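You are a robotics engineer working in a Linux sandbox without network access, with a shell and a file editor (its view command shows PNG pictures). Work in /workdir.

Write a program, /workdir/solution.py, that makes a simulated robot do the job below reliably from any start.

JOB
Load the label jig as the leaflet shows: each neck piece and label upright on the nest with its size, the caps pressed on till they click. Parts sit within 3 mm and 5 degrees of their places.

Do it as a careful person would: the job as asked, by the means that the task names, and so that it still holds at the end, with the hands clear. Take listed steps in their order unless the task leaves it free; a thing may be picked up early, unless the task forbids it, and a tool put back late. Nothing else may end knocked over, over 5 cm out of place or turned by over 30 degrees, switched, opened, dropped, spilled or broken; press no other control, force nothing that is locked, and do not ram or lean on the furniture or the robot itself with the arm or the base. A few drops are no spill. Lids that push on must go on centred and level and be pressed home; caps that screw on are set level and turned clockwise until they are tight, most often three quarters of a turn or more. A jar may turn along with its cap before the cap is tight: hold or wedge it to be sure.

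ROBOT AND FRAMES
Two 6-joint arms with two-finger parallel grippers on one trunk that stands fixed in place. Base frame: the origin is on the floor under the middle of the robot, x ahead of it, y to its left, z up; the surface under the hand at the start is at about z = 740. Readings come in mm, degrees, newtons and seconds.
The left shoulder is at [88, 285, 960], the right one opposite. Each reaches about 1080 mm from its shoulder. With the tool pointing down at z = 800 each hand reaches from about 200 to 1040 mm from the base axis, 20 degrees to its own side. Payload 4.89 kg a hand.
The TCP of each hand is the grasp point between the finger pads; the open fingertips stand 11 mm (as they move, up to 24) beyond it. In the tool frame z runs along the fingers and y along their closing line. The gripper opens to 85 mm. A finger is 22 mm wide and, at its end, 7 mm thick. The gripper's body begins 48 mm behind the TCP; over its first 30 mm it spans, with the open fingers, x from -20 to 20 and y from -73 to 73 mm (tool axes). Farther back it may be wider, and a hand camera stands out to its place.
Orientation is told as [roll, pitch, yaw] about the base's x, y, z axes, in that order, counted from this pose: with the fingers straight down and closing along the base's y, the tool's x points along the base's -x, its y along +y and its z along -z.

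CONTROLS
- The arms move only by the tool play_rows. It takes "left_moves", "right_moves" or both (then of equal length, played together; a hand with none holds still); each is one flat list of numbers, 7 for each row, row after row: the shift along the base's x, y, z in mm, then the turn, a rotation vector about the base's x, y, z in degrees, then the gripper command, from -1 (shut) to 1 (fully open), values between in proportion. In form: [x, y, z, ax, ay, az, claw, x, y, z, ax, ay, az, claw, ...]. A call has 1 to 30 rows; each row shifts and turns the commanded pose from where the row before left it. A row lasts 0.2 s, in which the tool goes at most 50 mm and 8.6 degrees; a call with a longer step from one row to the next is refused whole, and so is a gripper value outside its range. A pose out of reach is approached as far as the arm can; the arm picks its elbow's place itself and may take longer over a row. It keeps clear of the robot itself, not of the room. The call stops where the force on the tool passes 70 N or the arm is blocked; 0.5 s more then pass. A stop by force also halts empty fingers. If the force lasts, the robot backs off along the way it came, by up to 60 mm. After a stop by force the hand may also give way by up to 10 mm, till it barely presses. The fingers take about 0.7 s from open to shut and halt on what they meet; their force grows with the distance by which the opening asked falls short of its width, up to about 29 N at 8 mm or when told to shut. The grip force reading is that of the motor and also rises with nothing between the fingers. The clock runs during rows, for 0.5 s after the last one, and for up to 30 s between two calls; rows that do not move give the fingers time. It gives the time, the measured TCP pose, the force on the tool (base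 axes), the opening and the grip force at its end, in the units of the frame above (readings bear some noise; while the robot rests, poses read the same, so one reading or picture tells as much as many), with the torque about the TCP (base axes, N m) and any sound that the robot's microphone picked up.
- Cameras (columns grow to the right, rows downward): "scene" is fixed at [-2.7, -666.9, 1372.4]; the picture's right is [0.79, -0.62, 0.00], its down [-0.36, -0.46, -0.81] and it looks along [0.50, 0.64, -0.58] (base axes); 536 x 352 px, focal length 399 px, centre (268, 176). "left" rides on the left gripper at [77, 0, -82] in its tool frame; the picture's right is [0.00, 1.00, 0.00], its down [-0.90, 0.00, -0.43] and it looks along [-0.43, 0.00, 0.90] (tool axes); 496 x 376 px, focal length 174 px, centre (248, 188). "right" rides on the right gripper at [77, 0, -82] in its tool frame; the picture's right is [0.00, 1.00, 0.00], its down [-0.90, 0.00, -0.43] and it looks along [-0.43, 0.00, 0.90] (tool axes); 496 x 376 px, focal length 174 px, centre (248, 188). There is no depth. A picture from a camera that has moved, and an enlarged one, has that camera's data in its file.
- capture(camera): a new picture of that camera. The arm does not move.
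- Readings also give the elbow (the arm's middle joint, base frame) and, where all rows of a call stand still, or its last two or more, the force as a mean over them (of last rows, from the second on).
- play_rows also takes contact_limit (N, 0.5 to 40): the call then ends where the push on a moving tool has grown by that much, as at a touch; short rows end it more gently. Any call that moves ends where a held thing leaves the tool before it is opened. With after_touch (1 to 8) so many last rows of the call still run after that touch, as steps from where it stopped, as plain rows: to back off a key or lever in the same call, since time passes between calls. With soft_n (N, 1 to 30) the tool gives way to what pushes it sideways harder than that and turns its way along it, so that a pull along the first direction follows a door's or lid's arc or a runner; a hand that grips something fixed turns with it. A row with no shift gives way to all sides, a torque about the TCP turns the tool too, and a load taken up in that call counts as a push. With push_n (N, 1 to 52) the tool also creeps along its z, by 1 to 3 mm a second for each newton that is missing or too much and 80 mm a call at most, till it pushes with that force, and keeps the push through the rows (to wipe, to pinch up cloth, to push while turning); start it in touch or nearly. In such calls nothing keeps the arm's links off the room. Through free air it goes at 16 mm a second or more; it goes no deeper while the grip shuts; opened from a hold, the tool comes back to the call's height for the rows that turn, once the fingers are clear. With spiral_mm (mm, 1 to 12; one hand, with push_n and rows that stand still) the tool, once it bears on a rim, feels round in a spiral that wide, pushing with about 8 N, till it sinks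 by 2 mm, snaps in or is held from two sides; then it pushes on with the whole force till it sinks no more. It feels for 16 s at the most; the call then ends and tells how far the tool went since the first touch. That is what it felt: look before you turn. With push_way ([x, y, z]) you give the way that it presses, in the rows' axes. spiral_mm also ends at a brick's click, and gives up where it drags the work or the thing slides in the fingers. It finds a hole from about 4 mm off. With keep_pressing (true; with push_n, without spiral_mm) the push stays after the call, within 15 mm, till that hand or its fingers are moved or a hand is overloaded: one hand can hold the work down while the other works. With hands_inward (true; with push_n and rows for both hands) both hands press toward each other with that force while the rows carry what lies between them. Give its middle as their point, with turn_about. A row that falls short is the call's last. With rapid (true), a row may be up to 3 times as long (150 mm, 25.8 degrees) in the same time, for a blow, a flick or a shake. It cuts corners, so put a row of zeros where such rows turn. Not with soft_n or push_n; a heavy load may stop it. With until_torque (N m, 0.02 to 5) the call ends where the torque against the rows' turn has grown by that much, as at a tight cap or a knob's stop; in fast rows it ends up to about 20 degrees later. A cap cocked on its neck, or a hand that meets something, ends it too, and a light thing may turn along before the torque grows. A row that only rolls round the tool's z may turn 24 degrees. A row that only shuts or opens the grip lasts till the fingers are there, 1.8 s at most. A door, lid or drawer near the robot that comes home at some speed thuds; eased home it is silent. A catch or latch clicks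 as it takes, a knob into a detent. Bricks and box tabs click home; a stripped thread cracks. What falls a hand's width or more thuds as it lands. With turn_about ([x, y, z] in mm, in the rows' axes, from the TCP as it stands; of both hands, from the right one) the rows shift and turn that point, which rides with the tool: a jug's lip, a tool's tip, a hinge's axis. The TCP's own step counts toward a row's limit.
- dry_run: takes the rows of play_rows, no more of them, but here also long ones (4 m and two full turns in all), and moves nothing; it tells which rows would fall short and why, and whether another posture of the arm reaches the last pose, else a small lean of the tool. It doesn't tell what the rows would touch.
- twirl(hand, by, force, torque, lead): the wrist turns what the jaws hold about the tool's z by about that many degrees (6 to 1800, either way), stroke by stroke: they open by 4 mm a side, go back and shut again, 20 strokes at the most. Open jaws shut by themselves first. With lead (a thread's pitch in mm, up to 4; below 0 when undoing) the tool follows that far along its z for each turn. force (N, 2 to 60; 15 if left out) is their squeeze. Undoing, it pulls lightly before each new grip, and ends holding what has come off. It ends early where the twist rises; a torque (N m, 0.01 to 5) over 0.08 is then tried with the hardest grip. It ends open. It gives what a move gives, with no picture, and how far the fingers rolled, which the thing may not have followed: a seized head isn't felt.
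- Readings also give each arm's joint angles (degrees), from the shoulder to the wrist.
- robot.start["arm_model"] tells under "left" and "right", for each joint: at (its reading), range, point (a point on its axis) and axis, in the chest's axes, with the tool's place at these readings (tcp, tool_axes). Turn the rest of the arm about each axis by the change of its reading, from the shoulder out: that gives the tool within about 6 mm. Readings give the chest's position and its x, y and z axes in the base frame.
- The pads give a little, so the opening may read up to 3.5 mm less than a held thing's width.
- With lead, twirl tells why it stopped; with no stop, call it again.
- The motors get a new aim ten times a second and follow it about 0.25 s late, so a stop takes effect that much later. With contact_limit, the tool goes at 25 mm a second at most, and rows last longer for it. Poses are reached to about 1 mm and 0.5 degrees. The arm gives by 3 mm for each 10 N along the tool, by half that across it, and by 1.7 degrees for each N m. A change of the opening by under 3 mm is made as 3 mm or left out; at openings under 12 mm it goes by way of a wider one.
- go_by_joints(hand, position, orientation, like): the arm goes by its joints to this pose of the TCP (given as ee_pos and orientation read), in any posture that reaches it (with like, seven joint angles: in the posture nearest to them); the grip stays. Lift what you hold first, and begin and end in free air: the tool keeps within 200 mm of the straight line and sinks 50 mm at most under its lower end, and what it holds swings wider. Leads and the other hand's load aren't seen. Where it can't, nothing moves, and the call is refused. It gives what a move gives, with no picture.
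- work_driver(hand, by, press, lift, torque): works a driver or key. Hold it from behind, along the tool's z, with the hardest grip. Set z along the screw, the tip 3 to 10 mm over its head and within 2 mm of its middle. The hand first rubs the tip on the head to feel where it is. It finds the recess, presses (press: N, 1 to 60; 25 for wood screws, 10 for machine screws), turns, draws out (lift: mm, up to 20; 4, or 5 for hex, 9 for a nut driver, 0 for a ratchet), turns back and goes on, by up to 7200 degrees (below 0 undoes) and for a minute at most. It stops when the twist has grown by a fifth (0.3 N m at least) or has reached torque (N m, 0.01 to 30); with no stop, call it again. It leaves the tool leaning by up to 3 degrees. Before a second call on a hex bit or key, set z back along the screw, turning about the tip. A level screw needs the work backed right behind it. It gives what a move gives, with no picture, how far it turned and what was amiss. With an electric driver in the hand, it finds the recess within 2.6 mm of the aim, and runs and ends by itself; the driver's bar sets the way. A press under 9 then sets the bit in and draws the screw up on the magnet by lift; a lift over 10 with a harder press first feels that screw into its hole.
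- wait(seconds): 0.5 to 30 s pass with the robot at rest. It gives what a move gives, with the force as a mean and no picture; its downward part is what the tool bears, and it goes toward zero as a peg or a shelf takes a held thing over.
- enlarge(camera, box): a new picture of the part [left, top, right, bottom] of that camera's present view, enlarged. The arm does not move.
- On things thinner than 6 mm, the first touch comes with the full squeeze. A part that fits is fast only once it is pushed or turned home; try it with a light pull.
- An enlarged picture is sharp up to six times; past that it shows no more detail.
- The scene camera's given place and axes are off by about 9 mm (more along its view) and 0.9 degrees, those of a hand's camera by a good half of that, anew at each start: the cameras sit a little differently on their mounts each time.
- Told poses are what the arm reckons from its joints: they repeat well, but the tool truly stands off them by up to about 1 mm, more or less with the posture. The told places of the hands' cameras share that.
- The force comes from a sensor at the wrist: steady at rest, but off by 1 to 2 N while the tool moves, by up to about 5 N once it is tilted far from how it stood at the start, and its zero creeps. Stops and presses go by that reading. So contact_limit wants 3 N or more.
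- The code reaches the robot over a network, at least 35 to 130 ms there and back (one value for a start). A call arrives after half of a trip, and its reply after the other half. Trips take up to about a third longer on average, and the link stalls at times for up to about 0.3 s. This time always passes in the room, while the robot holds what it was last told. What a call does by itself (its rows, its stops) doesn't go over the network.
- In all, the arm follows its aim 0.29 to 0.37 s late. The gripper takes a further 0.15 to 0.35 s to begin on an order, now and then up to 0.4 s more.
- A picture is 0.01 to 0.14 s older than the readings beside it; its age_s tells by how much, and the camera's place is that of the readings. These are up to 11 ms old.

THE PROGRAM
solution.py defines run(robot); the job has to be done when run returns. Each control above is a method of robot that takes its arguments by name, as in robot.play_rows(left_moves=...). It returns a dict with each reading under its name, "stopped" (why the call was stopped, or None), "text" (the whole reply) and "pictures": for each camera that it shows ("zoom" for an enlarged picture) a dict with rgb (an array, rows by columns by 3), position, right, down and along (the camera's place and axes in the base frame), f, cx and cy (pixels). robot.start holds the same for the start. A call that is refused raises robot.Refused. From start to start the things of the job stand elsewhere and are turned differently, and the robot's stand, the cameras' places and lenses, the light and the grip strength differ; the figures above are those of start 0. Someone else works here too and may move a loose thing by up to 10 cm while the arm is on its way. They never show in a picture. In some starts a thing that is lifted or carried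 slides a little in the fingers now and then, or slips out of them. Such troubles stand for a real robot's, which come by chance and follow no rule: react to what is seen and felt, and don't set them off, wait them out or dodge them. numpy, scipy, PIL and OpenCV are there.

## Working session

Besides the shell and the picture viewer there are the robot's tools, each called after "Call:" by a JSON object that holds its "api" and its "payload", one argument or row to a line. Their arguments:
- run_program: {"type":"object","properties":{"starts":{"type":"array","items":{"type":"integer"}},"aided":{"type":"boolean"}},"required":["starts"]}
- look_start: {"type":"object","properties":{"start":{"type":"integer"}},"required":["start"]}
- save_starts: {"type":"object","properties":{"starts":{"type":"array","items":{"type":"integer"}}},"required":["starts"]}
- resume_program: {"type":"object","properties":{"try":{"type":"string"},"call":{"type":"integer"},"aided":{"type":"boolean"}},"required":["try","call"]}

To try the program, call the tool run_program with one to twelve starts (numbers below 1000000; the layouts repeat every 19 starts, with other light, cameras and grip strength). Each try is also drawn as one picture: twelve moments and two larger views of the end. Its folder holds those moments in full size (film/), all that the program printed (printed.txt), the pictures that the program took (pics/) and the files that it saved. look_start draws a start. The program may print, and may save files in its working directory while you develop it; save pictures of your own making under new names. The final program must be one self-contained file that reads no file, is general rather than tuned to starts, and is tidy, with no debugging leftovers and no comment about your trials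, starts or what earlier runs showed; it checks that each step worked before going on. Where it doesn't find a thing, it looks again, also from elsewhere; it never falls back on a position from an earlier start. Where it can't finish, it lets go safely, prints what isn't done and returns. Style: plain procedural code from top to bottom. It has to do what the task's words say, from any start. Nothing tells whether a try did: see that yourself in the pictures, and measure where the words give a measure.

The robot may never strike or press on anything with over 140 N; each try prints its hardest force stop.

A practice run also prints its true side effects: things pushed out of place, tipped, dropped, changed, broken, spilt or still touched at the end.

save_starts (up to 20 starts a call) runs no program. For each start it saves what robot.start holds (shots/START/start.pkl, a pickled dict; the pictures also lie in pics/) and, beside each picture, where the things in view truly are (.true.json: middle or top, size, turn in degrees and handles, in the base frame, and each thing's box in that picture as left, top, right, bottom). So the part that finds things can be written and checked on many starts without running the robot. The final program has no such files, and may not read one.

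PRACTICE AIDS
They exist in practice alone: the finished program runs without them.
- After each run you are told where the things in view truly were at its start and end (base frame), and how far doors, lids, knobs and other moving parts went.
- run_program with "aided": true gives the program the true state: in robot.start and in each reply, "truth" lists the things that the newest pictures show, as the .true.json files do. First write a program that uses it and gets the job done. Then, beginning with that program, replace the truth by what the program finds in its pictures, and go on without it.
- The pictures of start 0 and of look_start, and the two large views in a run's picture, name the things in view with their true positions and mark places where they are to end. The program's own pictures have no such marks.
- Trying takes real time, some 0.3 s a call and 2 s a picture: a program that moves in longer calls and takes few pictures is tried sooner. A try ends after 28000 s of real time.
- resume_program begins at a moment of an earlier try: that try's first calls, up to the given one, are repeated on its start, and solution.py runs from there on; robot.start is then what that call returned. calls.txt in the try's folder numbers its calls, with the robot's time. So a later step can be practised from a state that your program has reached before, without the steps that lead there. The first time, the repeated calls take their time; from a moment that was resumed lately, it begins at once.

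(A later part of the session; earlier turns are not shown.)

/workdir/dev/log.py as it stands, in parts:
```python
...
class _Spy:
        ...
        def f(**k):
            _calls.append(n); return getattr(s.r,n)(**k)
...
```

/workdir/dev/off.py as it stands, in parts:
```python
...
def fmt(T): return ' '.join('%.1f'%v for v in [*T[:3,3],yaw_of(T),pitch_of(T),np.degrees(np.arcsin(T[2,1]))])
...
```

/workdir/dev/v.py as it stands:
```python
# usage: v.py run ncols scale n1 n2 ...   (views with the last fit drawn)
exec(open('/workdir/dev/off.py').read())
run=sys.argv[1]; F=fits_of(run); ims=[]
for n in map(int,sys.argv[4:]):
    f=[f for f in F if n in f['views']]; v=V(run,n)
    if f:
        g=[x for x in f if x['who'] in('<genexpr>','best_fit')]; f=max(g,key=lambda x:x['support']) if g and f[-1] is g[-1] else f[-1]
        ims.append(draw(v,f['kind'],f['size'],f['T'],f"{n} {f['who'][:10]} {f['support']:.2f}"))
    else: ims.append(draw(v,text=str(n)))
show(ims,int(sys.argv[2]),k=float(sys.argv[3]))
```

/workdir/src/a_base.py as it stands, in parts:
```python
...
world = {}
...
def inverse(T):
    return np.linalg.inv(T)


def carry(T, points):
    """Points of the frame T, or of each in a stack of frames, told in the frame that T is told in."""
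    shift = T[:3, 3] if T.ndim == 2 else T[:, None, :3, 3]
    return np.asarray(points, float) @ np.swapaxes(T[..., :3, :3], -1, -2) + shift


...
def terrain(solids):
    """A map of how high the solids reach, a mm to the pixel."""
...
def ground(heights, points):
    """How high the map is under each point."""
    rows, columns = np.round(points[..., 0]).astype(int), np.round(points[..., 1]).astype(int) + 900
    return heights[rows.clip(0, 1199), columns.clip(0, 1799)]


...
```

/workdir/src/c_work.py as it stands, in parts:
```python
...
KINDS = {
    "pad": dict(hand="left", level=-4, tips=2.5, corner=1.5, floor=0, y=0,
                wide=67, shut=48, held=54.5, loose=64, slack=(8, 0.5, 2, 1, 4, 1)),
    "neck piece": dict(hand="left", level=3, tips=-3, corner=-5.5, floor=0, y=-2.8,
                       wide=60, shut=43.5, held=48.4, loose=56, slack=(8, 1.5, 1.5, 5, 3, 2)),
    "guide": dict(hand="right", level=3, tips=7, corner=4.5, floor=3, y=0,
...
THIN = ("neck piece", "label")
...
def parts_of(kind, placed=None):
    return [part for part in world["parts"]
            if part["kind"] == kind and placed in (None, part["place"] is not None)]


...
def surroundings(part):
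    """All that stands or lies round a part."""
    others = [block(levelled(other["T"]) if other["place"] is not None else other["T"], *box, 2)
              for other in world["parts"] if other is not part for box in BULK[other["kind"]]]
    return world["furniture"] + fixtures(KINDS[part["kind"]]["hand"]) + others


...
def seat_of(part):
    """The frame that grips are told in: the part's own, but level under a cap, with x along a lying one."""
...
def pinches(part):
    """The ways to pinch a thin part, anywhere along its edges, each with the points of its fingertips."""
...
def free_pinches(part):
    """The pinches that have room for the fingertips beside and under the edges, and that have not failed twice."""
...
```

```bash
cd /workdir && cat src/b_see.py; cat dev/log.py dev/off.py dev/mkresume.py dev/xlib.py dev/sum.py; cat build.sh
```

```text
# ---------------------------------------------------------------- what the parts look like

PAD_HALF = (54.1, 28.05)
NECK_HALF_WIDTH = {"S": 47.5, "M": 49.0, "L": 50.5, "XL": 52.0, None: 49.75}
LABEL_HALF_LENGTH = {"S": 28.1, "M": 28.4, "L": 28.7, "XL": 29.0, None: 28.55}
CAP_RADIUS, CAP_HEIGHT = 9.0, 17.0

# The boxes that each kind of part fills: x and y of the middle, half length, half width, height.
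BULK = {"pad": [(0, 0, 54, 28, 8)], "neck piece": [(0, 0, 50, 27, 1.5)], "cap": [(0, 0, 8.5, 8.5, 17)],
        "label": [(0, 0, 29, 14, 0.5)],
        "guide": [(0, 19.6, 135, 2.4, 3), (0, -19.6, 135, 2.4, 3), (0, 0, 28, 22, 3), (113.5, 0, 21.5, 22, 3),
                  (-113.5, 0, 21.5, 22, 3), (0, 0, 15, 7, 21)]}
LOOSE_SLACK = (10, 10, 8, 10, 6, 8)


def redness(rgb):
    return ramp(rgb[..., 0] / (rgb[..., 1] + 3), 1.45, 2.1)


def oliveness(rgb):
    red, green, blue = np.moveaxis(rgb + 1, -1, 0)
    return np.minimum(ramp(green / red, 0.8, 0.97), ramp(green / blue, 1.15, 1.55))


def darkness(rgb, width):
    """How much darker each pixel is than what lies round it, for things narrower than width pixels."""
    value = rgb.max(-1).astype(np.float32)
    around = cv2.morphologyEx(value, cv2.MORPH_CLOSE, np.ones((int(width) | 1,) * 2, np.uint8))
    return 1 - (value + 1) / (around + 1)


def without_holes(image, width):
    disc = cv2.getStructuringElement(cv2.MORPH_ELLIPSE, (int(width) | 1,) * 2)
    return cv2.morphologyEx(image.astype(np.float32), cv2.MORPH_CLOSE, disc)


def likeness(kind, rgb, grain):
    """How much each pixel, grain mm wide, looks like a part of this kind."""
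    if kind == "tray":
        return ramp(hue_saturation(rgb)[1], 0.15, 0.35)
    if kind == "pad":
        return redness(rgb)
    if kind == "neck piece":
        return without_holes(oliveness(rgb), 6 / grain)
    if kind == "cap":
        return -np.log(rgb.max(-1) + 15)
    return darkness(rgb, max(3, 5 / grain)) * (4.5 if kind == "guide" else 2.2)


def in_neck(x, y, grown):
    inside = np.hypot(x / (50 + grown), (y - 27) / (54 + grown)) <= 1
    return inside & (y <= 20 + grown + 7 * (x / 50) ** 2)


def tray_pattern(x, y):
    inside = in_box(x, y, *TRAY_HALF)
    return inside & ~in_box(x, y, *np.subtract(TRAY_HALF, 16)), in_box(x, y, *np.add(TRAY_HALF, 16)) & ~inside


def pad_pattern(x, y):
    return in_box(x, y, 53, 27), in_box(x, y, 62, 36) & ~in_box(x, y, 56, 30)


def neck_pattern(x, y):
    return in_neck(x, y, -1), in_neck(x, y, 8) & ~in_neck(x, y, 2)


def label_pattern(x, y):
    return in_box(x, y, 27, 13), in_box(x, y, 36, 22) & ~in_box(x, y, 31, 17)


def knob_pattern(x, y):
    return in_box(x, y, 15, 6.5), in_box(x, y, 28, 18) & ~in_box(x, y, 22, 12)


def cap_pattern(x, y):
    return np.hypot(x, y) < 8, abs(np.hypot(x, y) - 18) < 2.5


# For each kind: its pattern, the pattern's radius, the turns to try, the height of the pattern over
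# the underside, the least score of a find and the least distance between two parts.
SEARCH = {
    "pad": (pad_pattern, 74, range(0, 180, 4), 7, 0.55, 45),
    "neck piece": (neck_pattern, 70, range(0, 360, 5), 1.5, 0.55, 35),
    "guide": (knob_pattern, 34, range(0, 180, 4), 13, 0.72, 30),
    "cap": (cap_pattern, 22, [0], 9, 0.4, 15),
    "label": (label_pattern, 44, range(0, 180, 5), 0, 0.25, 32),
}


def spot(view, kind, centre, half):
    """Rough poses, best first, of the parts of a kind that lie within half of the centre and as high."""
    pattern, radius, yaws, height, least, spacing = SEARCH[kind]
    frame = pose(*centre[:2], centre[2] + height)
    grain = 1.0 if kind in ("guide", "label") else 1.5
    rgb, valid, _ = top_view(view, frame, half + radius, half + radius, grain)
    if kind == "label":
        contrast = np.interp(np.linalg.norm(view["T"][:3, 3] - centre) / view["f"], [0.4, 1], [0.45, 0.2])
        alike = ramp(darkness(rgb, 5 / grain), contrast / 5, contrast) * valid
    elif kind in ("guide", "cap"):
        alike = ramp(darkness(rgb, 45 / grain), 0.25, 0.6) * ramp(np.ptp(rgb, axis=-1), 60, 30) * valid
    else:
        alike = likeness(kind, rgb, grain) * valid
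    found = search(alike, frame, grain, pattern, radius, yaws, least, spacing)
    return [raised(T, -height) for _, T in found if apart(T, frame) < half * 1.42]


def trace(corners, spacing, closed=True):
    """Points along a chain of corners, and the chain's direction at each."""
    corners = np.asarray(corners, float)
    points, tangents = [], []
    for a, b in zip(corners, np.roll(corners, -1, 0) if closed else corners[1:]):
        length = np.linalg.norm(b - a)
        count = max(1, round(length / spacing))
        points += [a + (b - a) * (i + 0.5) / count for i in range(count)]
        tangents += [(b - a) / length] * count
    return np.array(points), np.array(tangents)


def oblong(x0, x1, half_y, z, spacing):
    """The sides of an oblong, anticlockwise and short of its corners."""
    points, tangents = trace([(x0, -half_y, z), (x1, -half_y, z), (x1, half_y, z), (x0, half_y, z)], spacing)
    keep = np.maximum(half_y - abs(points[:, 1]), np.minimum(points[:, 0] - x0, x1 - points[:, 0])) > 2.5
    return points[keep], tangents[keep]


def outline(kind, size, view, T):
    """The part's outline in this view as points and directions in its own frame."""
    if kind == "tray":
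        return oblong(-TRAY_HALF[0], *TRAY_HALF, 0, 5)
    if kind == "label":
        return oblong(2.1 - LABEL_HALF_LENGTH[size], LABEL_HALF_LENGTH[size] - 2.1, 12.15, 0.3, 1.5)
    if kind == "guide":
        windows = oblong(27.85, 92.15, 17.2, 3, 3), oblong(-92.15, -27.85, 17.2, 3, 3)
        return [np.concatenate(both) for both in zip(*windows)]
    if kind == "cap":
        angles = np.radians(np.arange(0, 360, 7.5))
        body = np.array([(r * np.cos(a), r * np.sin(a), z) for a in angles
                         for r, z in ((CAP_RADIUS, 0), (CAP_RADIUS, 15), (8.4, 16.4), (7, CAP_HEIGHT))])
        hull = cv2.convexHull(project(view, carry(T, body)).astype(np.float32), clockwise=True, returnPoints=False)
        return trace(body[hull.ravel()], 0.7)
    if kind == "pad":
        squeezed = min(PAD_HALF[1], view["gap"] / 2)
        (points, tangents), height, rounding = oblong(-PAD_HALF[0], PAD_HALF[0], squeezed, 0, 3), 8.0, 2.4
    else:
        half = NECK_HALF_WIDTH[size]
        rim = [(-half * np.cos(a), 27 - 54 * np.sin(a), 0) for a in np.linspace(0.04, np.pi - 0.04, 50)]
        hem = [(half * u, 20 + 7 * u * u, 0) for u in np.linspace(0.94, -0.94, 40)]
        points, tangents = (np.concatenate(both) for both in zip(trace(rim, 3, False), trace(hem, 3, False)))
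        height, rounding = 1.5, 0.75
    outward = np.cross(tangents, [0, 0, 1])
    sight = carry(inverse(T), view["T"][:3, 3]) - points
    slant = np.arctan2((sight * outward).sum(1), sight[:, 2])
    points[:, 2] = np.where(slant > 0, rounding, height - rounding) - rounding * np.sin(slant)
    return points - outward * (rounding * (1 - np.cos(slant)))[:, None], tangents


def find_edges(view, image, T, points, tangents, reach, line):
    """Look across the outline, reach mm either way, for its edge or for the middle of its dark line.

    Gives the points that are in sight against a background unlike the part, the pixel found for each,
    the direction across, the mm in a pixel, and whether anything was found there.
    """
    pixels = project(view, carry(T, points))
    along = project(view, carry(T, points + 0.1 * tangents)) - pixels
    across = along[:, ::-1] * [-1, 1] / (np.linalg.norm(along, axis=1, keepdims=True) + 1e-9)
    scale = (carry(T, points) - view["T"][:3, 3]) @ view["T"][:3, 2] / view["f"]
    offsets = grid(reach / np.median(scale) + 4, 0.5)
    rays = pixels[:, None] + across[:, None] * offsets[None, :, None]
    seen = sample(view["free"], rays).min(1) > 0.99
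    if line:
        strength = ndimage.gaussian_filter1d(sample(image, rays), max(1.5, 0.9 / np.median(scale)), axis=1)
    else:
        strength = -8 * ndimage.gaussian_filter1d(sample(image, rays), 2.5, axis=1, order=1)
        seen &= sample(image, rays[:, -4:]).mean(1) < 0.5
    rows = np.arange(len(points))
    nearness = 1 - 0.4 * (offsets / offsets[-1]) ** 2
    peak = (strength * nearness)[:, 7:-7].argmax(1) + 7
    near = peak[:, None] + np.arange(-6, 7)
    if line:
        weights = np.maximum(strength[rows[:, None], near] - 0.7 * strength[rows, peak][:, None], 1e-6)
        shift = (weights * offsets[near]).sum(1) / weights.sum(1)
    else:
        colours = sample(view["rgb"], rays)[rows[:, None], near]
        step = colours[:, :2].mean(1) - colours[:, -2:].mean(1)
        inside = ((colours - colours[:, -2:].mean(1)[:, None]) * step[:, None]).sum(-1) / (
            (step ** 2).sum(-1, keepdims=True) + 1e-6)
        shift = offsets[peak] + (np.clip(inside, 0, 1).sum(1) - 6.5) * 0.5
    found = strength[rows, peak] > 0.25
    return [v[seen] for v in (points, pixels + across * shift[:, None], across, scale, found)]


def fit(views, kind, size, T, slack, in_sight=0.6):
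    """Refine a part's pose from its outline. slack: how far (mm, degrees) x, y, z, yaw, pitch, roll may be off.

    Gives the pose and the share of the outline in sight that the pictures bear out.
    """
    images = [likeness(kind, view["rgb"], np.linalg.norm(T[:3, 3] - view["T"][:3, 3]) / view["f"])
              for view in views]
    first, change = T, np.zeros(6)
    for reach in (min(6, max(slack[:3])), 3, 1.2):
        edges = [find_edges(view, image, T, *outline(kind, size, view, T), reach, kind in ("guide", "label"))
                 for view, image in zip(views, images)]
        found = np.concatenate([edge[4] for edge in edges])
        if found.sum() < 15:
            return first, 0.0

        def misfit(v):
            return np.concatenate([
                ((project(view, carry(first @ pose(*v), points)) - pixels) * across).sum(1) * scale
                for view, (points, pixels, across, scale, _) in zip(views, edges)])[found]

        def cost(v):
            error = misfit(v) / (reach / 5)
            return np.concatenate([np.sign(error) * np.sqrt(np.log1p(error ** 2)) * 0.5, v / slack])
        change = least_squares(cost, change, x_scale=np.minimum(slack, 1)).x
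        T = first @ pose(*change)
    whole = sum(len(outline(kind, size, view, T)[0]) for view in views)
    return T, float((abs(misfit(change)) < 0.5).sum() / max(len(found), in_sight * whole))


def best_fit(views, kind, size, starts, slack, in_sight=0.6):
    """The best of the fits from these poses; a good one ends the search."""
    best = starts[0], 0.0
    for start in starts:
        T, support = fit(views, kind, size, start, slack, in_sight)
        if support > best[1] + 0.03:
            best = T, support
        if support > 0.85:
            break
    return best


def marked_size(view, kind, T):
    """The size that the coloured mark on a neck piece or label names, or None."""
    mark = (pose(-38.5, 10.3, 1.5), 5.5, 5.5) if kind == "neck piece" else (pose(19.6, 0, 0.3), 4.5, 10)
    rgb, valid, _ = top_view(view, T @ mark[0], *mark[1:], 0.4)
    if valid.mean() < 0.4:
        return None
    rgb = rgb[valid]
    if kind == "label":
        return size_of(rgb[rgb.max(-1) >= np.percentile(rgb.max(-1), 25)])
    cloth = np.median(hue_saturation(top_view(view, T @ pose(0, -5, 1.5), 20, 10, 1)[0])[1])
    hue, saturation = hue_saturation(rgb[:, None])
    return size_of(np.where((abs(hue - 55) < 35) & (saturation < 1.35 * cloth), 128, rgb))


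def middle_of(part):
    return carry(part["T"], [0, 0, CAP_HEIGHT / 2 if part["kind"] == "cap" else 0])


def extent(kind):
    return np.max(BULK[kind], 0)[2:]


def look_at_part(hand, kind, T, around=12):
    x, y, z = extent(kind)
    return look_at(hand, carry(T, list(itertools.product((-x - around, x + around), (-y - around, y + around), (0, z)))))


def bore_showing(views, T):
    """How much darker the bore is than its rim in the view that faces the cap's open end best; 0.2 if none does."""
    facing = [-carry(inverse(T), view["T"][:3, 3])[2] / np.linalg.norm(view["T"][:3, 3] - T[:3, 3]) for view in views]
    contrasts = []
    for view in (view for view, cosine in zip(views, facing) if cosine > max(0.2, 0.7 * max(facing))):
        value = top_view(view, T, 7, 7, 0.25)[0].max(-1)
        radius = np.hypot(*np.meshgrid(grid(7, 0.25), grid(7, 0.25)))
        contrasts.append(1 - np.percentile(value[radius < 3.3], 30) / np.percentile(value[abs(radius - 6) < 1], 30))
    return max(contrasts, default=0.2)


def fit_cap(views, middle):
    """The pose of a cap, whether it stands, lies or is upside down, and how well the views bear it out."""
    guesses = [(pose(*middle), (10, 10, 10, 0.01, 1, 1))]
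    guesses += [(pose(*middle, yaw, 90), (10, 10, 10, 0.01, 5, 30)) for yaw in range(0, 180, 30)]
    T, support = max((fit(views, "cap", None, T @ pose(z=-CAP_HEIGHT / 2), slack) for T, slack in guesses),
                     key=lambda result: result[1])
    return max(T, T @ pose(z=CAP_HEIGHT, pitch=180), key=lambda T: bore_showing(views, T)), support


def recognise(view, kind, centre, half):
    """The part of this kind that the view shows best within half of the centre, or None."""
    found = []
    for T in spot(view, kind, centre, half)[:2]:
        size = None
        if kind == "cap":
            T, support = fit_cap([view], raised(T, CAP_HEIGHT / 2)[:3, 3])
        elif kind == "guide":
            T, support = best_fit([view], kind, None, [T @ pose(yaw=yaw) for yaw in (0, -4, 4, -8, 8)], LOOSE_SLACK)
        elif kind == "pad":
            T, support = fit([view], kind, None, T, LOOSE_SLACK)
        else:
            starts = [T @ pose(*shift) for shift in ((0, 0), (4, 0), (-4, 0), (0, 4), (0, -4))]
            T, _ = best_fit([view], kind, None, starts, (10, 10, 1, 10, 1, 1))
            if kind == "label" and not marked_size(view, kind, T):
                T = T @ pose(yaw=180)
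            size = marked_size(view, kind, T)
            T, support = fit([view], kind, size, T, LOOSE_SLACK) if size else (T, 0)
        if support > 0.35 and -15 < T[2, 3] - TABLE_Z < 60:
            found.append(dict(kind=kind, size=size, T=T, support=support, place=None))
        if support > 0.8:
            break
    return max(found, key=lambda part: part["support"], default=None)


def locate_tray(hand):
    """Measure where the tray on this hand's side stands."""
    x, y, z = TRAY_BESIDE_JIG
    tray = world["tray"].get(hand, world["plate"][hand] @ pose(x, SIDE[hand] * y, z))
    for distance in (340, 380, 440):
        if stand_over(hand, tray[:3, 3], distance):
            view = look(hand)
            rgb, valid, _ = top_view(view, tray, 330, 330, 3)
            alike = np.where(valid, likeness("tray", rgb, 3), 0.5)
            found = search(alike, tray, 3, tray_pattern, 240, range(-30, 31, 2), 0.25, 200)
            tray = found[0][1] if found else tray
            measured, support = fit([view], "tray", None, tray, (10, 10, 0.01, 3, 0.01, 0.01))
            if support > 0.5:
                world["tray"][hand] = measured
                return
    raise Trouble(f"the {hand} tray was not found")


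def learn_room():
    learn_jig()
    for hand in SIDE:
        locate_tray(hand)
        park(hand)
    x, y, z = TRAY_BESIDE_JIG
    mark_room(world["tray"]["right"] @ pose(-x, y, -z))


# ---- dev logging
import pickle, time, os
_count=[0]
def _f(T): return ' '.join('%.1f'%v for v in [*T[:3,3],yaw_of(T),pitch_of(T),np.degrees(np.arcsin(T[2,1]))])
def _rel(T,hand):
    P=world['plate'].get(hand); return _f(inverse(P)@T) if P is not None else _f(T)
_logf=open('log.txt','w')
def LOG(*a): print('%6.1f'%world['reply']['t'],*a,file=_logf,flush=True)
_make_view=make_view
def make_view(picture,camera):
    v=_make_view(picture,camera); _count[0]+=1; v['n']=_count[0]; v['camera']=camera
    d=dict(v); d['white']=world['white'][camera]; d['rgb']=np.asarray(picture['rgb']); d['free']=v['free'].astype(np.uint8); d['plate']=world['plate'].get(camera)
    os.makedirs('v',exist_ok=True); pickle.dump(d,open('v/%03d.pkl'%_count[0],'wb')); return v
_fit=fit; _fits=open('fits.pkl','wb')
def fit(views,kind,size,T,slack,*a):
    r=_fit(views,kind,size,T,slack,*a); import sys
    who=sys._getframe(1).f_code.co_name
    pickle.dump(dict(who=who,views=[v['n'] for v in views],kind=kind,size=size,T0=T,slack=slack,T=r[0],support=r[1]),_fits); _fits.flush()
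    if who not in('<genexpr>','best_fit'): LOG('   fit',who,[v['n'] for v in views],kind,size,'|',_rel(r[0],views[0]['camera']),'| d',_f(inverse(T)@r[0]),'| s %.2f'%r[1])
    return r
_best_fit=best_fit
def best_fit(views,kind,size,starts,slack,*a):
    r=_best_fit(views,kind,size,starts,slack,*a); LOG('   best',[v['n'] for v in views],kind,size,'|',_rel(r[0],views[0]['camera']),'| d',_f(inverse(starts[0])@r[0]),'| s %.2f'%r[1]); return r
_fit_cap=fit_cap
def fit_cap(views,middle):
    T,s=_fit_cap(views,middle); LOG('   cap',[v['n'] for v in views],_rel(T,'right'),'tilt %.0f s %.2f'%(tilt_of(T),s),'bore %.2f %.2f'%(bore_showing(views,T),bore_showing(views,T@pose(z=CAP_HEIGHT,pitch=180)))); return T,s
_lower=lower
def lower(hand,goal,*a,**k):
    h=_lower(hand,goal,*a,**k); LOG('   lower',_rel(goal,hand),'-> %.1f'%h,'err',_f(inverse(goal)@hand_pose(hand)),reading(hand,'wrist_force'),reading(hand,'wrist_torque'),(world['reply']['stopped'] or '')[:30]); return h
_set_gap=set_gap
def set_gap(hand,gap):
    _set_gap(hand,gap); LOG('   gap',gap,reading(hand,'finger_gap'),reading(hand,'gripper_force'))
_play=play
def play(hand,rows,**o):
    r=_play(hand,rows,**o); t=world['reply']['text']
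    if 'heard' in t or 'push_n' in o or (r and 'contact_limit' not in o): LOG('   play',o,r,[l for l in t.split('\n') if 'heard' in l],reading(hand,'ee_pos'),reading(hand,'wrist_force'))
    return r
_sticker=sticker_middle
def sticker_middle(view,plate,index,*a):
    m=_sticker(view,plate,index,*a)
    if a and m is not None: LOG('   sticker',view['n'],index,np.round(m-carry(plate,[*STICKERS[index],0]),1)[:2])
    return m
_jip=jig_in_place
def jig_in_place(v,p):
    r=_jip(v,p)
    if not r: LOG('   jig not confirmed',v['n'])
    return r
def _wrap(name):
    g=globals()[name]
    def h(*a,**k):
        LOG(name,*[(x['kind'],x['size']) if isinstance(x,dict) else x for x in a if isinstance(x,(dict,str,int))],'call',len(_calls),*(['fingers',_f(a[1]),'|',_rel(a[3][0],'right'),'->',_rel(a[3][-1],'right'),'floor %.1f'%(a[4]-752)] if name=='slide' else []))
        try: return g(*a,**k)
        except Trouble as e: LOG('TROUBLE',name,e); raise
    globals()[name]=h
for _n in ('survey','take','put','examine','slide','work_free','nudge_neck','bring_label','locate_tray','set_down','press_cap','confirm','let_go'): _wrap(_n)
_calls=[]
_load_one=load_one
def load_one(kind,wary):
    os.makedirs('w',exist_ok=True); pickle.dump({k:v for k,v in world.items() if k not in('robot','reply')},open('w/%03d.pkl'%len(_calls),'wb'))
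    LOG('== load_one',kind,'call',len(_calls)); return _load_one(kind,wary)
class _Spy:
    def __init__(s,r): s.r=r; s.start=r.start; s.Refused=r.Refused
    def __getattr__(s,n):
        def f(**k):
            _calls.append(n); return getattr(s.r,n)(**k)
        return f
_run=run
def run(robot):
    _run(_Spy(robot)); LOG('end',{h:(np.round(world['mount'][h],1),_f(world['plate'][h])) for h in world['plate']})
import sys,json,glob,pickle
src=''.join(open(f).read() for f in sorted(glob.glob('/workdir/src/*.py')))
exec(compile(src,'src','exec'),globals())
world.update(mount={c:np.zeros(6) for c in ('left','right','scene')},white={c:np.ones(3,np.float32) for c in ('left','right','scene')})
def loadpic(f):
    d=json.load(open(f[:-4]+'.json')); d['rgb']=cv2.imread(f)[:,:,::-1]; return d
def loadview(f):
    v=pickle.load(open(f,'rb')); v['rgb']=v['rgb'].astype(np.float32)/v.get('white',1); v['free']=v['free'].astype(np.float32); return v
def show(ims,n,out='m1.png',k=1):
    ims=[cv2.resize(np.clip(i,0,255).astype(np.uint8),None,fx=k,fy=k,interpolation=cv2.INTER_AREA) for i in ims]
    ims=[i if i.ndim==3 else np.dstack([i]*3) for i in ims]
    h=max(i.shape[0] for i in ims); w=max(i.shape[1] for i in ims)
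    o=np.zeros((h*((len(ims)+n-1)//n),w*n,3),np.uint8)
    for j,i in enumerate(ims): o[h*(j//n):h*(j//n)+i.shape[0],w*(j%n):w*(j%n)+i.shape[1]]=i
    cv2.imwrite(out,o[:,:,::-1])
def fits_of(run):
    out=[]; f=open(f'/workdir/runs/{run}/fits.pkl','rb')
    while True:
        try: out.append(pickle.load(f))
        except EOFError: return out
def V(run,n): return loadview(f'/workdir/runs/{run}/v/{n:03d}.pkl')
def fmt(T): return ' '.join('%.1f'%v for v in [*T[:3,3],yaw_of(T),pitch_of(T),np.degrees(np.arcsin(T[2,1]))])
def draw(v,kind=None,size=None,T=None,text='',gain=1.4):
    im=np.clip(v['rgb']*gain,0,255); im[v['free']<.5]*=[1,.8,1]; im=np.ascontiguousarray(im.astype(np.uint8))
    if kind:
        for p in project(v,carry(T,outline(kind,size,v,T)[0])): cv2.circle(im,(int(round(p[0]*8)),int(round(p[1]*8))),8,(0,255,255),-1,cv2.LINE_AA,3)
    cv2.putText(im,text,(5,22),0,.7,(255,255,0),2); return im
# usage: mkresume.py run call [extra.py]  -> solution.py that goes on from that snapshot
import sys,glob,base64,py_compile
run,call=sys.argv[1],int(sys.argv[2])
src=''.join(open(f).read() for f in sorted(glob.glob('/workdir/src/*.py'))+['/workdir/dev/log.py'])
blob=base64.b64encode(open(f'/workdir/runs/{run}/w/{call:03d}.pkl','rb').read()).decode()
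src+=f'''
import base64
_calls+=[0]*{call}
def learn_room():
    world.update(pickle.loads(base64.b64decode("{blob}"))); world.setdefault('failed',[])
def begin(robot): world.update(robot=robot,reply=robot.wait(seconds=0.5),slipped=False); _calls.pop() if 0 else 0
_load_all=load_all
def load_all(kind):
    if len(parts_of(kind,placed=True))<len(places(kind)): _load_all(kind)
'''
for f in sys.argv[3:]: src+=open(f).read()
open('/workdir/solution.py','w').write(src); py_compile.compile('/workdir/solution.py')
def see(h,kind,T,half=40):
    stand_over(h,T[:3,3],190)
    p=recognise(look_at_part(h,kind,T,half),kind,T[:3,3],half)
    LOG('SEE',_rel(p['T'],h) if p else None); return p
def peek(h,p,tag):
    T,s=_fit([look_at_part(h,p['kind'],p['T'])],p['kind'],p['size'],p['T'],(8,8,1.5,5,3,3),0.45); LOG('PEEK',tag,_rel(T,h),'%.2f'%s,'hand',_rel(hand_pose(h),h),reading(h,'finger_gap'),reading(h,'wrist_force')); p['T']=T
# usage: sum.py run-prefix : short digest of the logs
import sys,glob,re
for d in sorted(glob.glob(f'/workdir/runs/{sys.argv[1]}*')):
    L=open(d+'/log.txt').read().split('\n'); print('##',d.split('/')[-1],L[-2][:7])
    for i,l in enumerate(L):
        f=l.split()
        odd='TROUBLE' in l or 'left the tool' in l or 'jig not' in l or ('play' in l and 'push_n' not in l)
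        if 'measure_in_hand' in l and '| d' in l:
            d=list(map(float,l.split('| d')[1].split('|')[0].split())); s=float(f[-1])
            odd|=max(map(abs,d[:3]))>2.2 or max(map(abs,d[3:]))>2.5 or s<.7
        if 'fit confirm' in l:
            d=list(map(float,l.split('| d')[1].split('|')[0].split())); s=float(f[-1])
            odd|=(d[0]**2+d[1]**2)**.5>1.5 or abs(d[2])>1.5 or max(map(abs,d[3:]))>2.2 or s<.62
        if 'look_again' in l and '| d' in l: odd|=float(f[-1])<.7
        if len(f)>1 and f[1]=='lower': odd|=abs(float(l.split('->')[1].split()[0]))>2.1
        if "push_n': 40" in l or "push_n': 51" in l: odd=True
        if odd: print(l[:165])
#!/bin/bash
cd /workdir; cat src/*.py "$@" > solution.py; python3 -m py_compile solution.py
```

```bash
cd /workdir && ls runs | tail -16; ls runs/030_start16/w runs/030_start27/w runs/030_start17/w runs/030_start34/w | tr '\n' ' '; cat > dev/o1.py <<'EOF'
exec(open('/workdir/dev/off.py').read())
import time
def snap(run,n):
    world.update(pickle.load(open(f'/workdir/runs/{run}/w/{n:03d}.pkl','rb'))); world.setdefault('failed',[])
def gfmt(g): return 'cost %.0f pose %s wide %.1f held %.1f tips %.1f'%(g['cost'],fmt(g['pose']),g['wide'],g['held'],g['tips'])
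EOF
cat > /tmp/a.py <<'EOF'
exec(open('/workdir/dev/o1.py').read())
import os
for run in ('030_start16','030_start22'):
    ns=sorted(int(f[:-4]) for f in os.listdir(f'/workdir/runs/{run}/w'))
    for n in ns:
        snap(run,n)
        for kind in THIN:
            ps=parts_of(kind,placed=False)
            if ps and (kind=='label' and len(parts_of('cap',True))==4 and len(ps)==4 or kind=='neck piece' and len(parts_of('pad',True))==4 and len(ps)==4):
                for p in ps:
                    t=time.time(); g=free_pinches(p); dt=time.time()-t
                    g.sort(key=lambda g:g['cost'])
                    print(run,n,kind,p['size'],fmt(inverse(world['plate'][KINDS[kind]['hand']])@p['T']),len(g),'%.2fs'%dt)
                    for x in g[:3]: print('    ',gfmt(x))
EOF
python3 /tmp/a.py
```

```text
027_start2
028_start2
029_start0
029_start11
030_start12
030_start16
030_start17
030_start18
030_start20
030_start22
030_start23
030_start25
030_start26
030_start27
030_start33
030_start34
runs/030_start16/w: 075.pkl 107.pkl 126.pkl 142.pkl 171.pkl 188.pkl 205.pkl 222.pkl 249.pkl 271.pkl 296.pkl 351.pkl 386.pkl 420.pkl 486.pkl 503.pkl 520.pkl 537.pkl  runs/030_start17/w: 075.pkl 107.pkl 123.pkl 139.pkl 166.pkl 183.pkl 200.pkl 217.pkl 242.pkl 264.pkl 286.pkl 308.pkl 352.pkl 382.pkl 417.pkl 451.pkl 486.pkl 517.pkl 547.pkl 589.pkl 606.pkl 618.pkl 642.pkl 655.pkl 684.pkl 713.pkl 726.pkl 739.pkl 752.pkl 765.pkl 778.pkl 791.pkl 804.pkl 817.pkl 830.pkl  runs/030_start27/w: 075.pkl 107.pkl 123.pkl 139.pkl 165.pkl 183.pkl 203.pkl 232.pkl 262.pkl 282.pkl 321.pkl 343.pkl 365.pkl 440.pkl 474.pkl 568.pkl 598.pkl 628.pkl 662.pkl 700.pkl 730.pkl 772.pkl 789.pkl 806.pkl 807.pkl 836.pkl 860.pkl 878.pkl 891.pkl 904.pkl 917.pkl 930.pkl 943.pkl 956.pkl 969.pkl 982.pkl 995.pkl  runs/030_start34/w: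 1001.pkl 1014.pkl 1027.pkl 1040.pkl 113.pkl 141.pkl 183.pkl 213.pkl 241.pkl 286.pkl 303.pkl 321.pkl 342.pkl 362.pkl 401.pkl 440.pkl 462.pkl 484.pkl 534.pkl 564.pkl 594.pkl 629.pkl 663.pkl 703.pkl 741.pkl 772.pkl 815.pkl 832.pkl 844.pkl 864.pkl 877.pkl 906.pkl 930.pkl 949.pkl 962.pkl 975.pkl 988.pkl 030_start16 171 neck piece XL 7.2 363.1 3.0 -89.9 0.2 0.4 408 0.36s
     cost 0 pose 0.0 -2.8 18.4 0.0 -0.0 0.0 wide 60.0 held 48.4 tips -3.0
     cost 0 pose 0.0 -2.8 18.4 180.0 -0.0 0.0 wide 60.0 held 48.4 tips -3.0
     cost 3 pose -3.0 -2.7 18.4 -1.0 -0.0 0.0 wide 60.0 held 48.4 tips -3.0
030_start16 171 neck piece M 7.2 226.8 3.0 -90.0 -0.2 0.2 408 0.35s
     cost 0 pose 0.0 -2.8 18.4 0.0 -0.0 0.0 wide 60.0 held 48.4 tips -3.0
     cost 0 pose 0.0 -2.8 18.4 180.0 -0.0 0.0 wide 60.0 held 48.4 tips -3.0
     cost 3 pose -3.0 -2.7 18.4 -1.0 -0.0 0.0 wide 60.0 held 48.4 tips -3.0
030_start16 171 neck piece S 90.1 227.0 3.0 -90.0 -0.2 0.1 408 0.35s
     cost 0 pose 0.0 -2.8 18.4 0.0 -0.0 0.0 wide 60.0 held 48.4 tips -3.0
     cost 0 pose 0.0 -2.8 18.4 180.0 -0.0 0.0 wide 60.0 held 48.4 tips -3.0
     cost 3 pose -3.0 -2.7 18.4 -1.0 -0.0 0.0 wide 60.0 held 48.4 tips -3.0
030_start16 171 neck piece L 90.1 363.2 3.0 -90.1 -0.3 0.4 408 0.35s
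     cost 0 pose 0.0 -2.8 18.4 0.0 -0.0 0.0 wide 60.0 held 48.4 tips -3.0
     cost 0 pose 0.0 -2.8 18.4 180.0 -0.0 0.0 wide 60.0 held 48.4 tips -3.0
     cost 3 pose -3.0 -2.7 18.4 -1.0 -0.0 0.0 wide 60.0 held 48.4 tips -3.0
030_start16 486 label S -66.1 -193.9 3.0 -90.2 0.6 -0.2 441 0.45s
     cost 0 pose 0.0 0.0 19.6 0.0 -0.0 0.0 wide 37.0 held 28.1 tips -4.3
     cost 0 pose 0.0 0.0 19.6 180.0 -0.0 0.0 wide 37.0 held 28.1 tips -4.3
     cost 3 pose -3.0 0.0 19.6 0.0 -0.0 0.0 wide 37.0 held 28.1 tips -4.3
030_start16 486 label XL 4.0 -194.2 3.0 -90.2 -0.0 0.1 441 0.45s
     cost 0 pose 0.0 0.0 19.6 0.0 -0.0 0.0 wide 37.0 held 28.1 tips -4.3
     cost 0 pose 0.0 0.0 19.6 180.0 -0.0 0.0 wide 37.0 held 28.1 tips -4.3
     cost 3 pose -3.0 0.0 19.6 0.0 -0.0 0.0 wide 37.0 held 28.1 tips -4.3
030_start16 486 label L -136.2 -193.6 3.0 -90.3 0.3 -0.3 441 0.45s
     cost 0 pose 0.0 0.0 19.6 0.0 -0.0 0.0 wide 37.0 held 28.1 tips -4.3
     cost 0 pose 0.0 0.0 19.6 180.0 -0.0 0.0 wide 37.0 held 28.1 tips -4.3
     cost 3 pose -3.0 0.0 19.6 0.0 -0.0 0.0 wide 37.0 held 28.1 tips -4.3
030_start16 486 label M 74.1 -194.6 3.0 -90.1 0.3 -0.3 441 0.45s
     cost 0 pose 0.0 0.0 19.6 0.0 -0.0 0.0 wide 37.0 held 28.1 tips -4.3
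     cost 0 pose 0.0 0.0 19.6 180.0 -0.0 0.0 wide 37.0 held 28.1 tips -4.3
     cost 3 pose -3.0 0.0 19.6 0.0 -0.0 0.0 wide 37.0 held 28.1 tips -4.3
030_start22 176 neck piece XL 7.8 363.1 3.0 -89.9 0.2 0.3 408 0.35s
     cost 0 pose 0.0 -2.8 18.4 0.0 -0.0 0.0 wide 60.0 held 48.4 tips -3.0
     cost 0 pose 0.0 -2.8 18.4 180.0 -0.0 0.0 wide 60.0 held 48.4 tips -3.0
     cost 3 pose -3.0 -2.7 18.4 -1.0 -0.0 0.0 wide 60.0 held 48.4 tips -3.0
030_start22 176 neck piece M 7.8 226.8 3.0 -90.1 -0.3 0.2 408 0.35s
     cost 0 pose 0.0 -2.8 18.4 0.0 -0.0 0.0 wide 60.0 held 48.4 tips -3.0
     cost 0 pose 0.0 -2.8 18.4 180.0 -0.0 0.0 wide 60.0 held 48.4 tips -3.0
     cost 3 pose -3.0 -2.7 18.4 -1.0 -0.0 0.0 wide 60.0 held 48.4 tips -3.0
030_start22 176 neck piece S 90.8 226.7 3.0 -90.1 -0.6 0.2 154 0.35s
     cost 30 pose 0.0 -2.8 18.4 0.0 -0.0 0.0 wide 60.0 held 48.4 tips -3.0
     cost 30 pose 0.0 -2.8 18.4 180.0 -0.0 0.0 wide 60.0 held 48.4 tips -3.0
     cost 33 pose -3.0 -2.7 18.4 -1.0 -0.0 0.0 wide 60.0 held 48.4 tips -3.0
030_start22 176 neck piece L 90.7 363.1 3.0 -89.9 0.1 0.1 332 0.35s
     cost 0 pose 0.0 -2.8 18.4 0.0 -0.0 0.0 wide 60.0 held 48.4 tips -3.0
     cost 0 pose 0.0 -2.8 18.4 180.0 -0.0 0.0 wide 60.0 held 48.4 tips -3.0
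     cost 3 pose -3.0 -2.7 18.4 -1.0 -0.0 0.0 wide 60.0 held 48.4 tips -3.0
030_start22 466 label S -72.3 -193.9 3.0 -89.7 0.2 -0.5 441 0.46s
     cost 0 pose 0.0 0.0 19.6 0.0 -0.0 0.0 wide 37.0 held 28.1 tips -4.3
     cost 0 pose 0.0 0.0 19.6 180.0 -0.0 0.0 wide 37.0 held 28.1 tips -4.3
     cost 3 pose -3.0 0.0 19.6 0.0 -0.0 0.0 wide 37.0 held 28.1 tips -4.3
030_start22 466 label L -142.2 -194.0 3.0 -89.7 0.3 -0.1 441 0.46s
     cost 0 pose 0.0 0.0 19.6 0.0 -0.0 0.0 wide 37.0 held 28.1 tips -4.3
     cost 0 pose 0.0 0.0 19.6 180.0 -0.0 0.0 wide 37.0 held 28.1 tips -4.3
     cost 3 pose -3.0 0.0 19.6 0.0 -0.0 0.0 wide 37.0 held 28.1 tips -4.3
030_start22 466 label XL -2.1 -193.4 3.0 -89.6 -0.0 -0.3 441 0.46s
     cost 0 pose 0.0 0.0 19.6 0.0 -0.0 0.0 wide 37.0 held 28.1 tips -4.3
     cost 0 pose 0.0 0.0 19.6 180.0 -0.0 0.0 wide 37.0 held 28.1 tips -4.3
     cost 3 pose -3.0 0.0 19.6 0.0 -0.0 0.0 wide 37.0 held 28.1 tips -4.3
030_start22 466 label M 67.8 -192.9 3.0 -89.7 0.2 -0.2 441 0.46s
     cost 0 pose 0.0 0.0 19.6 0.0 -0.0 0.0 wide 37.0 held 28.1 tips -4.3
     cost 0 pose 0.0 0.0 19.6 180.0 -0.0 0.0 wide 37.0 held 28.1 tips -4.3
     cost 3 pose -3.0 0.0 19.6 0.0 -0.0 0.0 wide 37.0 held 28.1 tips -4.3
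```

```bash
cd /workdir && cat > /tmp/a.py <<'EOF'
exec(open('/workdir/dev/o1.py').read())
snap('030_start22',176)
P=world['plate']['left']
print({h:fmt(inverse(P)@T) for h,T in world['tray'].items()}, fmt(inverse(P)@world['room']))
p=[p for p in parts_of('neck piece') if p['size']=='S'][0]
h=ndimage.maximum_filter(terrain(surroundings(p)),5)
g,t=pinches(p)
i=min(range(len(g)),key=lambda i:g[i]['cost'])
pts=carry(seat_of(p),t[i]); bad=pts[:,2]<ground(h,pts)+.3
print(np.round(carry(inverse(P),pts[bad]),1), ground(h,pts[bad]))
import glob
for d in sorted(glob.glob('runs/030*')):
    import os
    if os.path.exists(d+'/w'):
        n=min(int(f[:-4]) for f in os.listdir(d+'/w')); snap(d[5:],n); P=world['plate']['left']
        print(d,{h:fmt(inverse(P)@T) for h,T in world['tray'].items()})
EOF
python3 /tmp/a.py
```

```text
{'left': '-35.5 297.7 -4.0 0.0 -0.0 -0.0', 'right': '-46.5 -288.7 -3.7 0.3 0.0 0.0'} -13.2 6.5 0.3 0.3 0.0 0.0
[[134.  238.6  10. ]
 [134.  238.6  20. ]
 [134.  234.6  10. ]
 [134.  234.6  20. ]
 [134.  230.6  10. ]
 [134.  230.6  20. ]
 [134.  226.6  10. ]
 [134.  226.6  20. ]
 [134.  222.6  10. ]
 [134.  222.6  20. ]
 [134.  218.6  10. ]
 [134.  218.6  20. ]
 [134.  214.6  10. ]
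 [134.  214.6  20. ]] [800.97327 800.97327 800.97327 800.97327 800.97327 800.97327 800.97327
 800.97327 800.97327 800.97327 800.97327 800.97327 800.97327 800.97327]
runs/030_start12 {'left': '-34.6 298.2 -4.0 -0.1 -0.0 -0.0', 'right': '-36.0 -293.8 -4.0 -0.1 0.0 0.0'}
runs/030_start16 {'left': '-35.2 297.4 -4.0 -0.0 0.0 0.0', 'right': '-40.0 -289.4 -3.9 -0.0 0.0 0.0'}
runs/030_start17 {'left': '-35.2 293.0 -4.0 -0.0 -0.0 0.0', 'right': '-35.2 -292.9 -3.4 -0.0 -0.0 -0.0'}
runs/030_start20 {'left': '-35.2 293.1 -4.0 0.0 -0.0 0.0', 'right': '-35.5 -293.4 -3.9 0.1 -0.0 -0.0'}
runs/030_start22 {'left': '-35.5 297.7 -4.0 0.0 -0.0 -0.0', 'right': '-46.5 -288.7 -3.7 0.3 0.0 0.0'}
runs/030_start23 {'left': '-35.3 292.7 -4.0 0.1 -0.0 0.0', 'right': '-34.3 -293.9 -3.3 -0.0 0.0 -0.0'}
runs/030_start25 {'left': '1.4 308.3 -4.0 -1.3 -0.0 0.0', 'right': '-13.7 -285.9 -3.7 -1.5 -0.0 0.0'}
runs/030_start26 {'left': '-35.8 297.4 -4.0 0.0 -0.0 -0.0', 'right': '-35.5 -291.3 -4.7 0.2 0.0 0.0'}
runs/030_start27 {'left': '-35.3 297.6 -4.0 -0.1 -0.0 -0.0', 'right': '-34.8 -292.1 -4.3 -0.0 0.0 0.0'}
runs/030_start33 {'left': '-35.5 297.9 -4.0 0.0 0.0 0.0', 'right': '-34.6 -292.1 -4.5 -0.0 0.0 0.0'}
runs/030_start34 {'left': '-8.0 306.0 -4.0 0.3 0.0 -0.0', 'right': '-5.6 -285.5 -3.3 0.5 0.0 -0.0'}
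```

```bash
cd /workdir && ls shots | tr '\n' ' '; ls shots/0/pics; python3 - <<'EOF'
import json,glob,numpy as np
for s in range(19):
    try: d=json.load(open(glob.glob(f'shots/{s}/pics/*scene.true.json')[0]))
    except Exception as e: print(s,e); continue
    things=d if isinstance(d,list) else d.get('things',d)
    if s==0: print(json.dumps(things)[:1500])
EOF
```

```text
0 1 10 11 12 13 14 15 16 17 18 2 3 4 5 6 7 8 9 000_left.json
000_left.png
000_left.true.json
000_right.json
000_right.png
000_right.true.json
000_scene.json
000_scene.png
000_scene.true.json
[{"name": "label jig plate", "centre": [445.0, 50.0, 757.0], "size": [280.0, 190.0, 34.0], "yaw": -90.0, "tilt": 0, "foot_top_z": [740.0, 774.0], "box": [185, 147, 304, 227]}, {"name": "silicone pad", "centre": [368.0, 414.0, 752.0], "size": [108.0, 56.0, 8.0], "yaw": -90.0, "tilt": 0, "foot_top_z": [748.0, 756.0], "box": [153, 124, 172, 145]}, {"name": "small neck piece", "centre": [535.0, 277.0, 756.0], "size": [95.0, 54.0, 2.0], "yaw": -90.0, "tilt": 0, "foot_top_z": [755.0, 757.0], "box": [215, 125, 241, 140]}, {"name": "small neck label", "centre": [385.0, -147.0, 755.0], "size": [56.0, 28.0, 0.0], "yaw": -90.0, "tilt": 0, "foot_top_z": [755.0, 755.0], "box": [257, 221, 282, 241]}, {"name": "silicone pad", "centre": [368.0, 276.0, 752.0], "size": [108.0, 56.0, 8.0], "yaw": -90.0, "tilt": 0, "foot_top_z": [748.0, 756.0], "box": [159, 141, 194, 165]}, {"name": "medium neck piece", "centre": [452.0, 277.0, 756.0], "size": [98.0, 54.0, 2.0], "yaw": -90.0, "tilt": 0, "foot_top_z": [755.0, 757.0], "box": [192, 133, 218, 149]}, {"name": "medium neck label", "centre": [525.0, -147.0, 755.0], "size": [57.0, 28.0, 0.0], "yaw": -90.0, "tilt": 0, "foot_top_z": [755.0, 755.0], "box": [304, 198, 328, 214]}, {"name": "silicone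 pad", "centre": [282.0, 414.0, 752.0], "size": [108.0, 56.0, 8.0], "yaw": -90.0, "tilt": 0, "foot_top_z": [748.0, 756.0]}, {"name": "large neck piece", "centre": [535.0, 413.0, 756.0], "size": [101.0, 54.0, 2.0], "yaw": -90.0, "tilt": 0, "foot_top_z": [755.0, 757
```

```bash
cd /workdir && python3 - <<'EOF'
import json,glob,numpy as np
for s in range(19):
    T={}
    for f in glob.glob(f'shots/{s}/pics/*.true.json'):
        for t in json.load(open(f)): T.setdefault(t['name'],t)
    P=T['label jig plate']; a=np.radians(P['yaw']+90); R=np.array([[np.cos(a),np.sin(a)],[-np.sin(a),np.cos(a)]])
    if s==0: print(list(T))
    print(s,P['centre'][:2],P['yaw'],[(n[:9],np.round(R@(np.array(t['centre'][:2])-P['centre'][:2])).tolist()) for n,t in T.items() if 'tray' in n or 'leaf' in n or n=='medium neck label' or 'stand' in n])
EOF
grep -i "tray\|medium neck label" runs/030_start22/*.txt | head -20 | cut -c1-250; ls runs/030_start22
```

```text
runs/030_start22/log.txt:  56.1 locate_tray left call 63
runs/030_start22/log.txt:  59.8    fit locate_tray [20] tray None | -35.5 297.7 -4.0 0.0 -0.0 -0.0 | d 2.5 -0.3 0.0 0.0 -0.0 -0.0 | s 0.67
runs/030_start22/log.txt:  61.6 locate_tray right call 69
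runs/030_start22/log.txt:  63.2    fit locate_tray [21] tray None | -47.1 -289.1 -4.0 0.4 0.0 0.0 | d 2.9 -0.1 0.0 0.4 0.0 0.0 | s 0.55
calls.txt
film
film.png
fits.pkl
log.txt
pics
printed.txt
solution.py
v
wTraceback (most recent call last):
  File "<stdin>", line 5, in <module>
TypeError: string indices must be integers, not 'str'
```

```bash
cd /workdir && python3 - <<'EOF'
import json,glob,numpy as np
for s in range(19):
    T={}
    for f in glob.glob(f'shots/{s}/pics/*.true.json'):
        d=json.load(open(f))
        for t in d:
            if isinstance(t,dict): T.setdefault(t['name'],t)
    P=T['label jig plate']; a=np.radians(P['yaw']+90); R=np.array([[np.cos(a),np.sin(a)],[-np.sin(a),np.cos(a)]])
    if s==0: print(list(T))
    print(s,P['centre'][:2],P['yaw'],[(n[:9],np.round(R@(np.array(t['centre'][:2])-P['centre'][:2])).tolist()) for n,t in T.items() if 'tray' in n or 'leaf' in n or n=='medium neck label' or 'stand' in n])
EOF
python3 dev/v.py 030_start22 2 1 20 21
```

```text
Traceback (most recent call last):
  File "<stdin>", line 8, in <module>
KeyError: 'label jig plate'
```

View /workdir/m1.png

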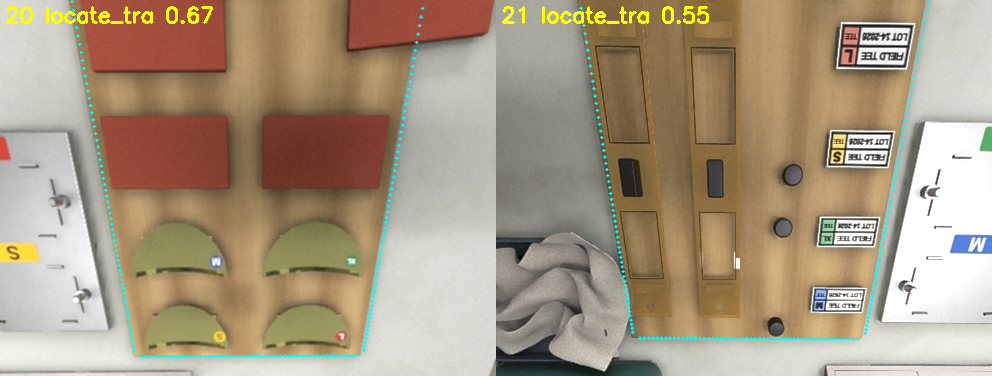

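```bash
cd /workdir && python3 - <<'EOF'
import json,glob,numpy as np
for s in range(19):
    T={}
    for f in glob.glob(f'shots/{s}/pics/*.true.json'):
        d=json.load(open(f))
        if isinstance(d,dict): d=[v for v in d.values() if isinstance(v,list)][0] 
        for t in d:
            if isinstance(t,dict): T.setdefault(t['name'],t)
    if s==0: print(list(T))
    if 'label jig plate' not in T: print(s,'no plate'); continue
    P=T['label jig plate']; a=np.radians(P['yaw']+90); R=np.array([[np.cos(a),np.sin(a)],[-np.sin(a),np.cos(a)]])
    print(s,P['centre'][:2],P['yaw'],[(n[:12],np.round(R@(np.array(t['centre'][:2])-P['centre'][:2])).tolist()) for n,t in T.items() if 'tray' in n or 'leaf' in n or n=='medium neck label' or 'stand' in n])
EOF
```

```text
['label jig plate', 'silicone pad', 'small neck piece', 'small neck label', 'medium neck piece', 'medium neck label', 'large neck piece', 'large neck label', 'extra large neck piece', 'extra large neck label', 'window guide', 'clamp cap']
0 [445.0, 50.0] -90.0 [('medium neck ', [80.0, -197.0])]
1 [545.0, -150.0] -90.0 [('medium neck ', [80.0, -197.0])]
2 [445.0, -150.0] -90.0 [('medium neck ', [80.0, -197.0])]
3 [445.0, 0.0] -90.0 [('medium neck ', [68.0, -193.0])]
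4 [495.0, -100.0] -90.0 [('medium neck ', [80.0, -197.0])]
5 [495.0, -50.0] -90.0 [('medium neck ', [80.0, -197.0])]
6 [495.0, 50.0] -90.0 [('medium neck ', [80.0, -197.0])]
7 [545.0, -100.0] -90.0 [('medium neck ', [80.0, -197.0])]
8 [445.0, -50.0] -90.0 [('medium neck ', [80.0, -197.0])]
9 [495.0, 0.0] -90.0 [('medium neck ', [80.0, -197.0])]
10 [595.0, 0.0] -90.0 [('medium neck ', [80.0, -197.0])]
11 [545.0, -100.0] -90.0 [('medium neck ', [80.0, -197.0])]
12 [545.0, -150.0] -90.0 [('medium neck ', [80.0, -197.0])]
13 [445.0, -50.0] -90.0 [('medium neck ', [80.0, -197.0])]
14 [595.0, 50.0] -90.0 [('medium neck ', [80.0, -197.0])]
15 [445.0, 0.0] -90.0 [('medium neck ', [80.0, -197.0])]
16 [445.0, -100.0] -90.0 [('medium neck ', [74.0, -194.0])]
17 [495.0, -50.0] -90.0 [('medium neck ', [80.0, -197.0])]
18 [445.0, -50.0] -90.0 [('medium neck ', [80.0, -197.0])]
```

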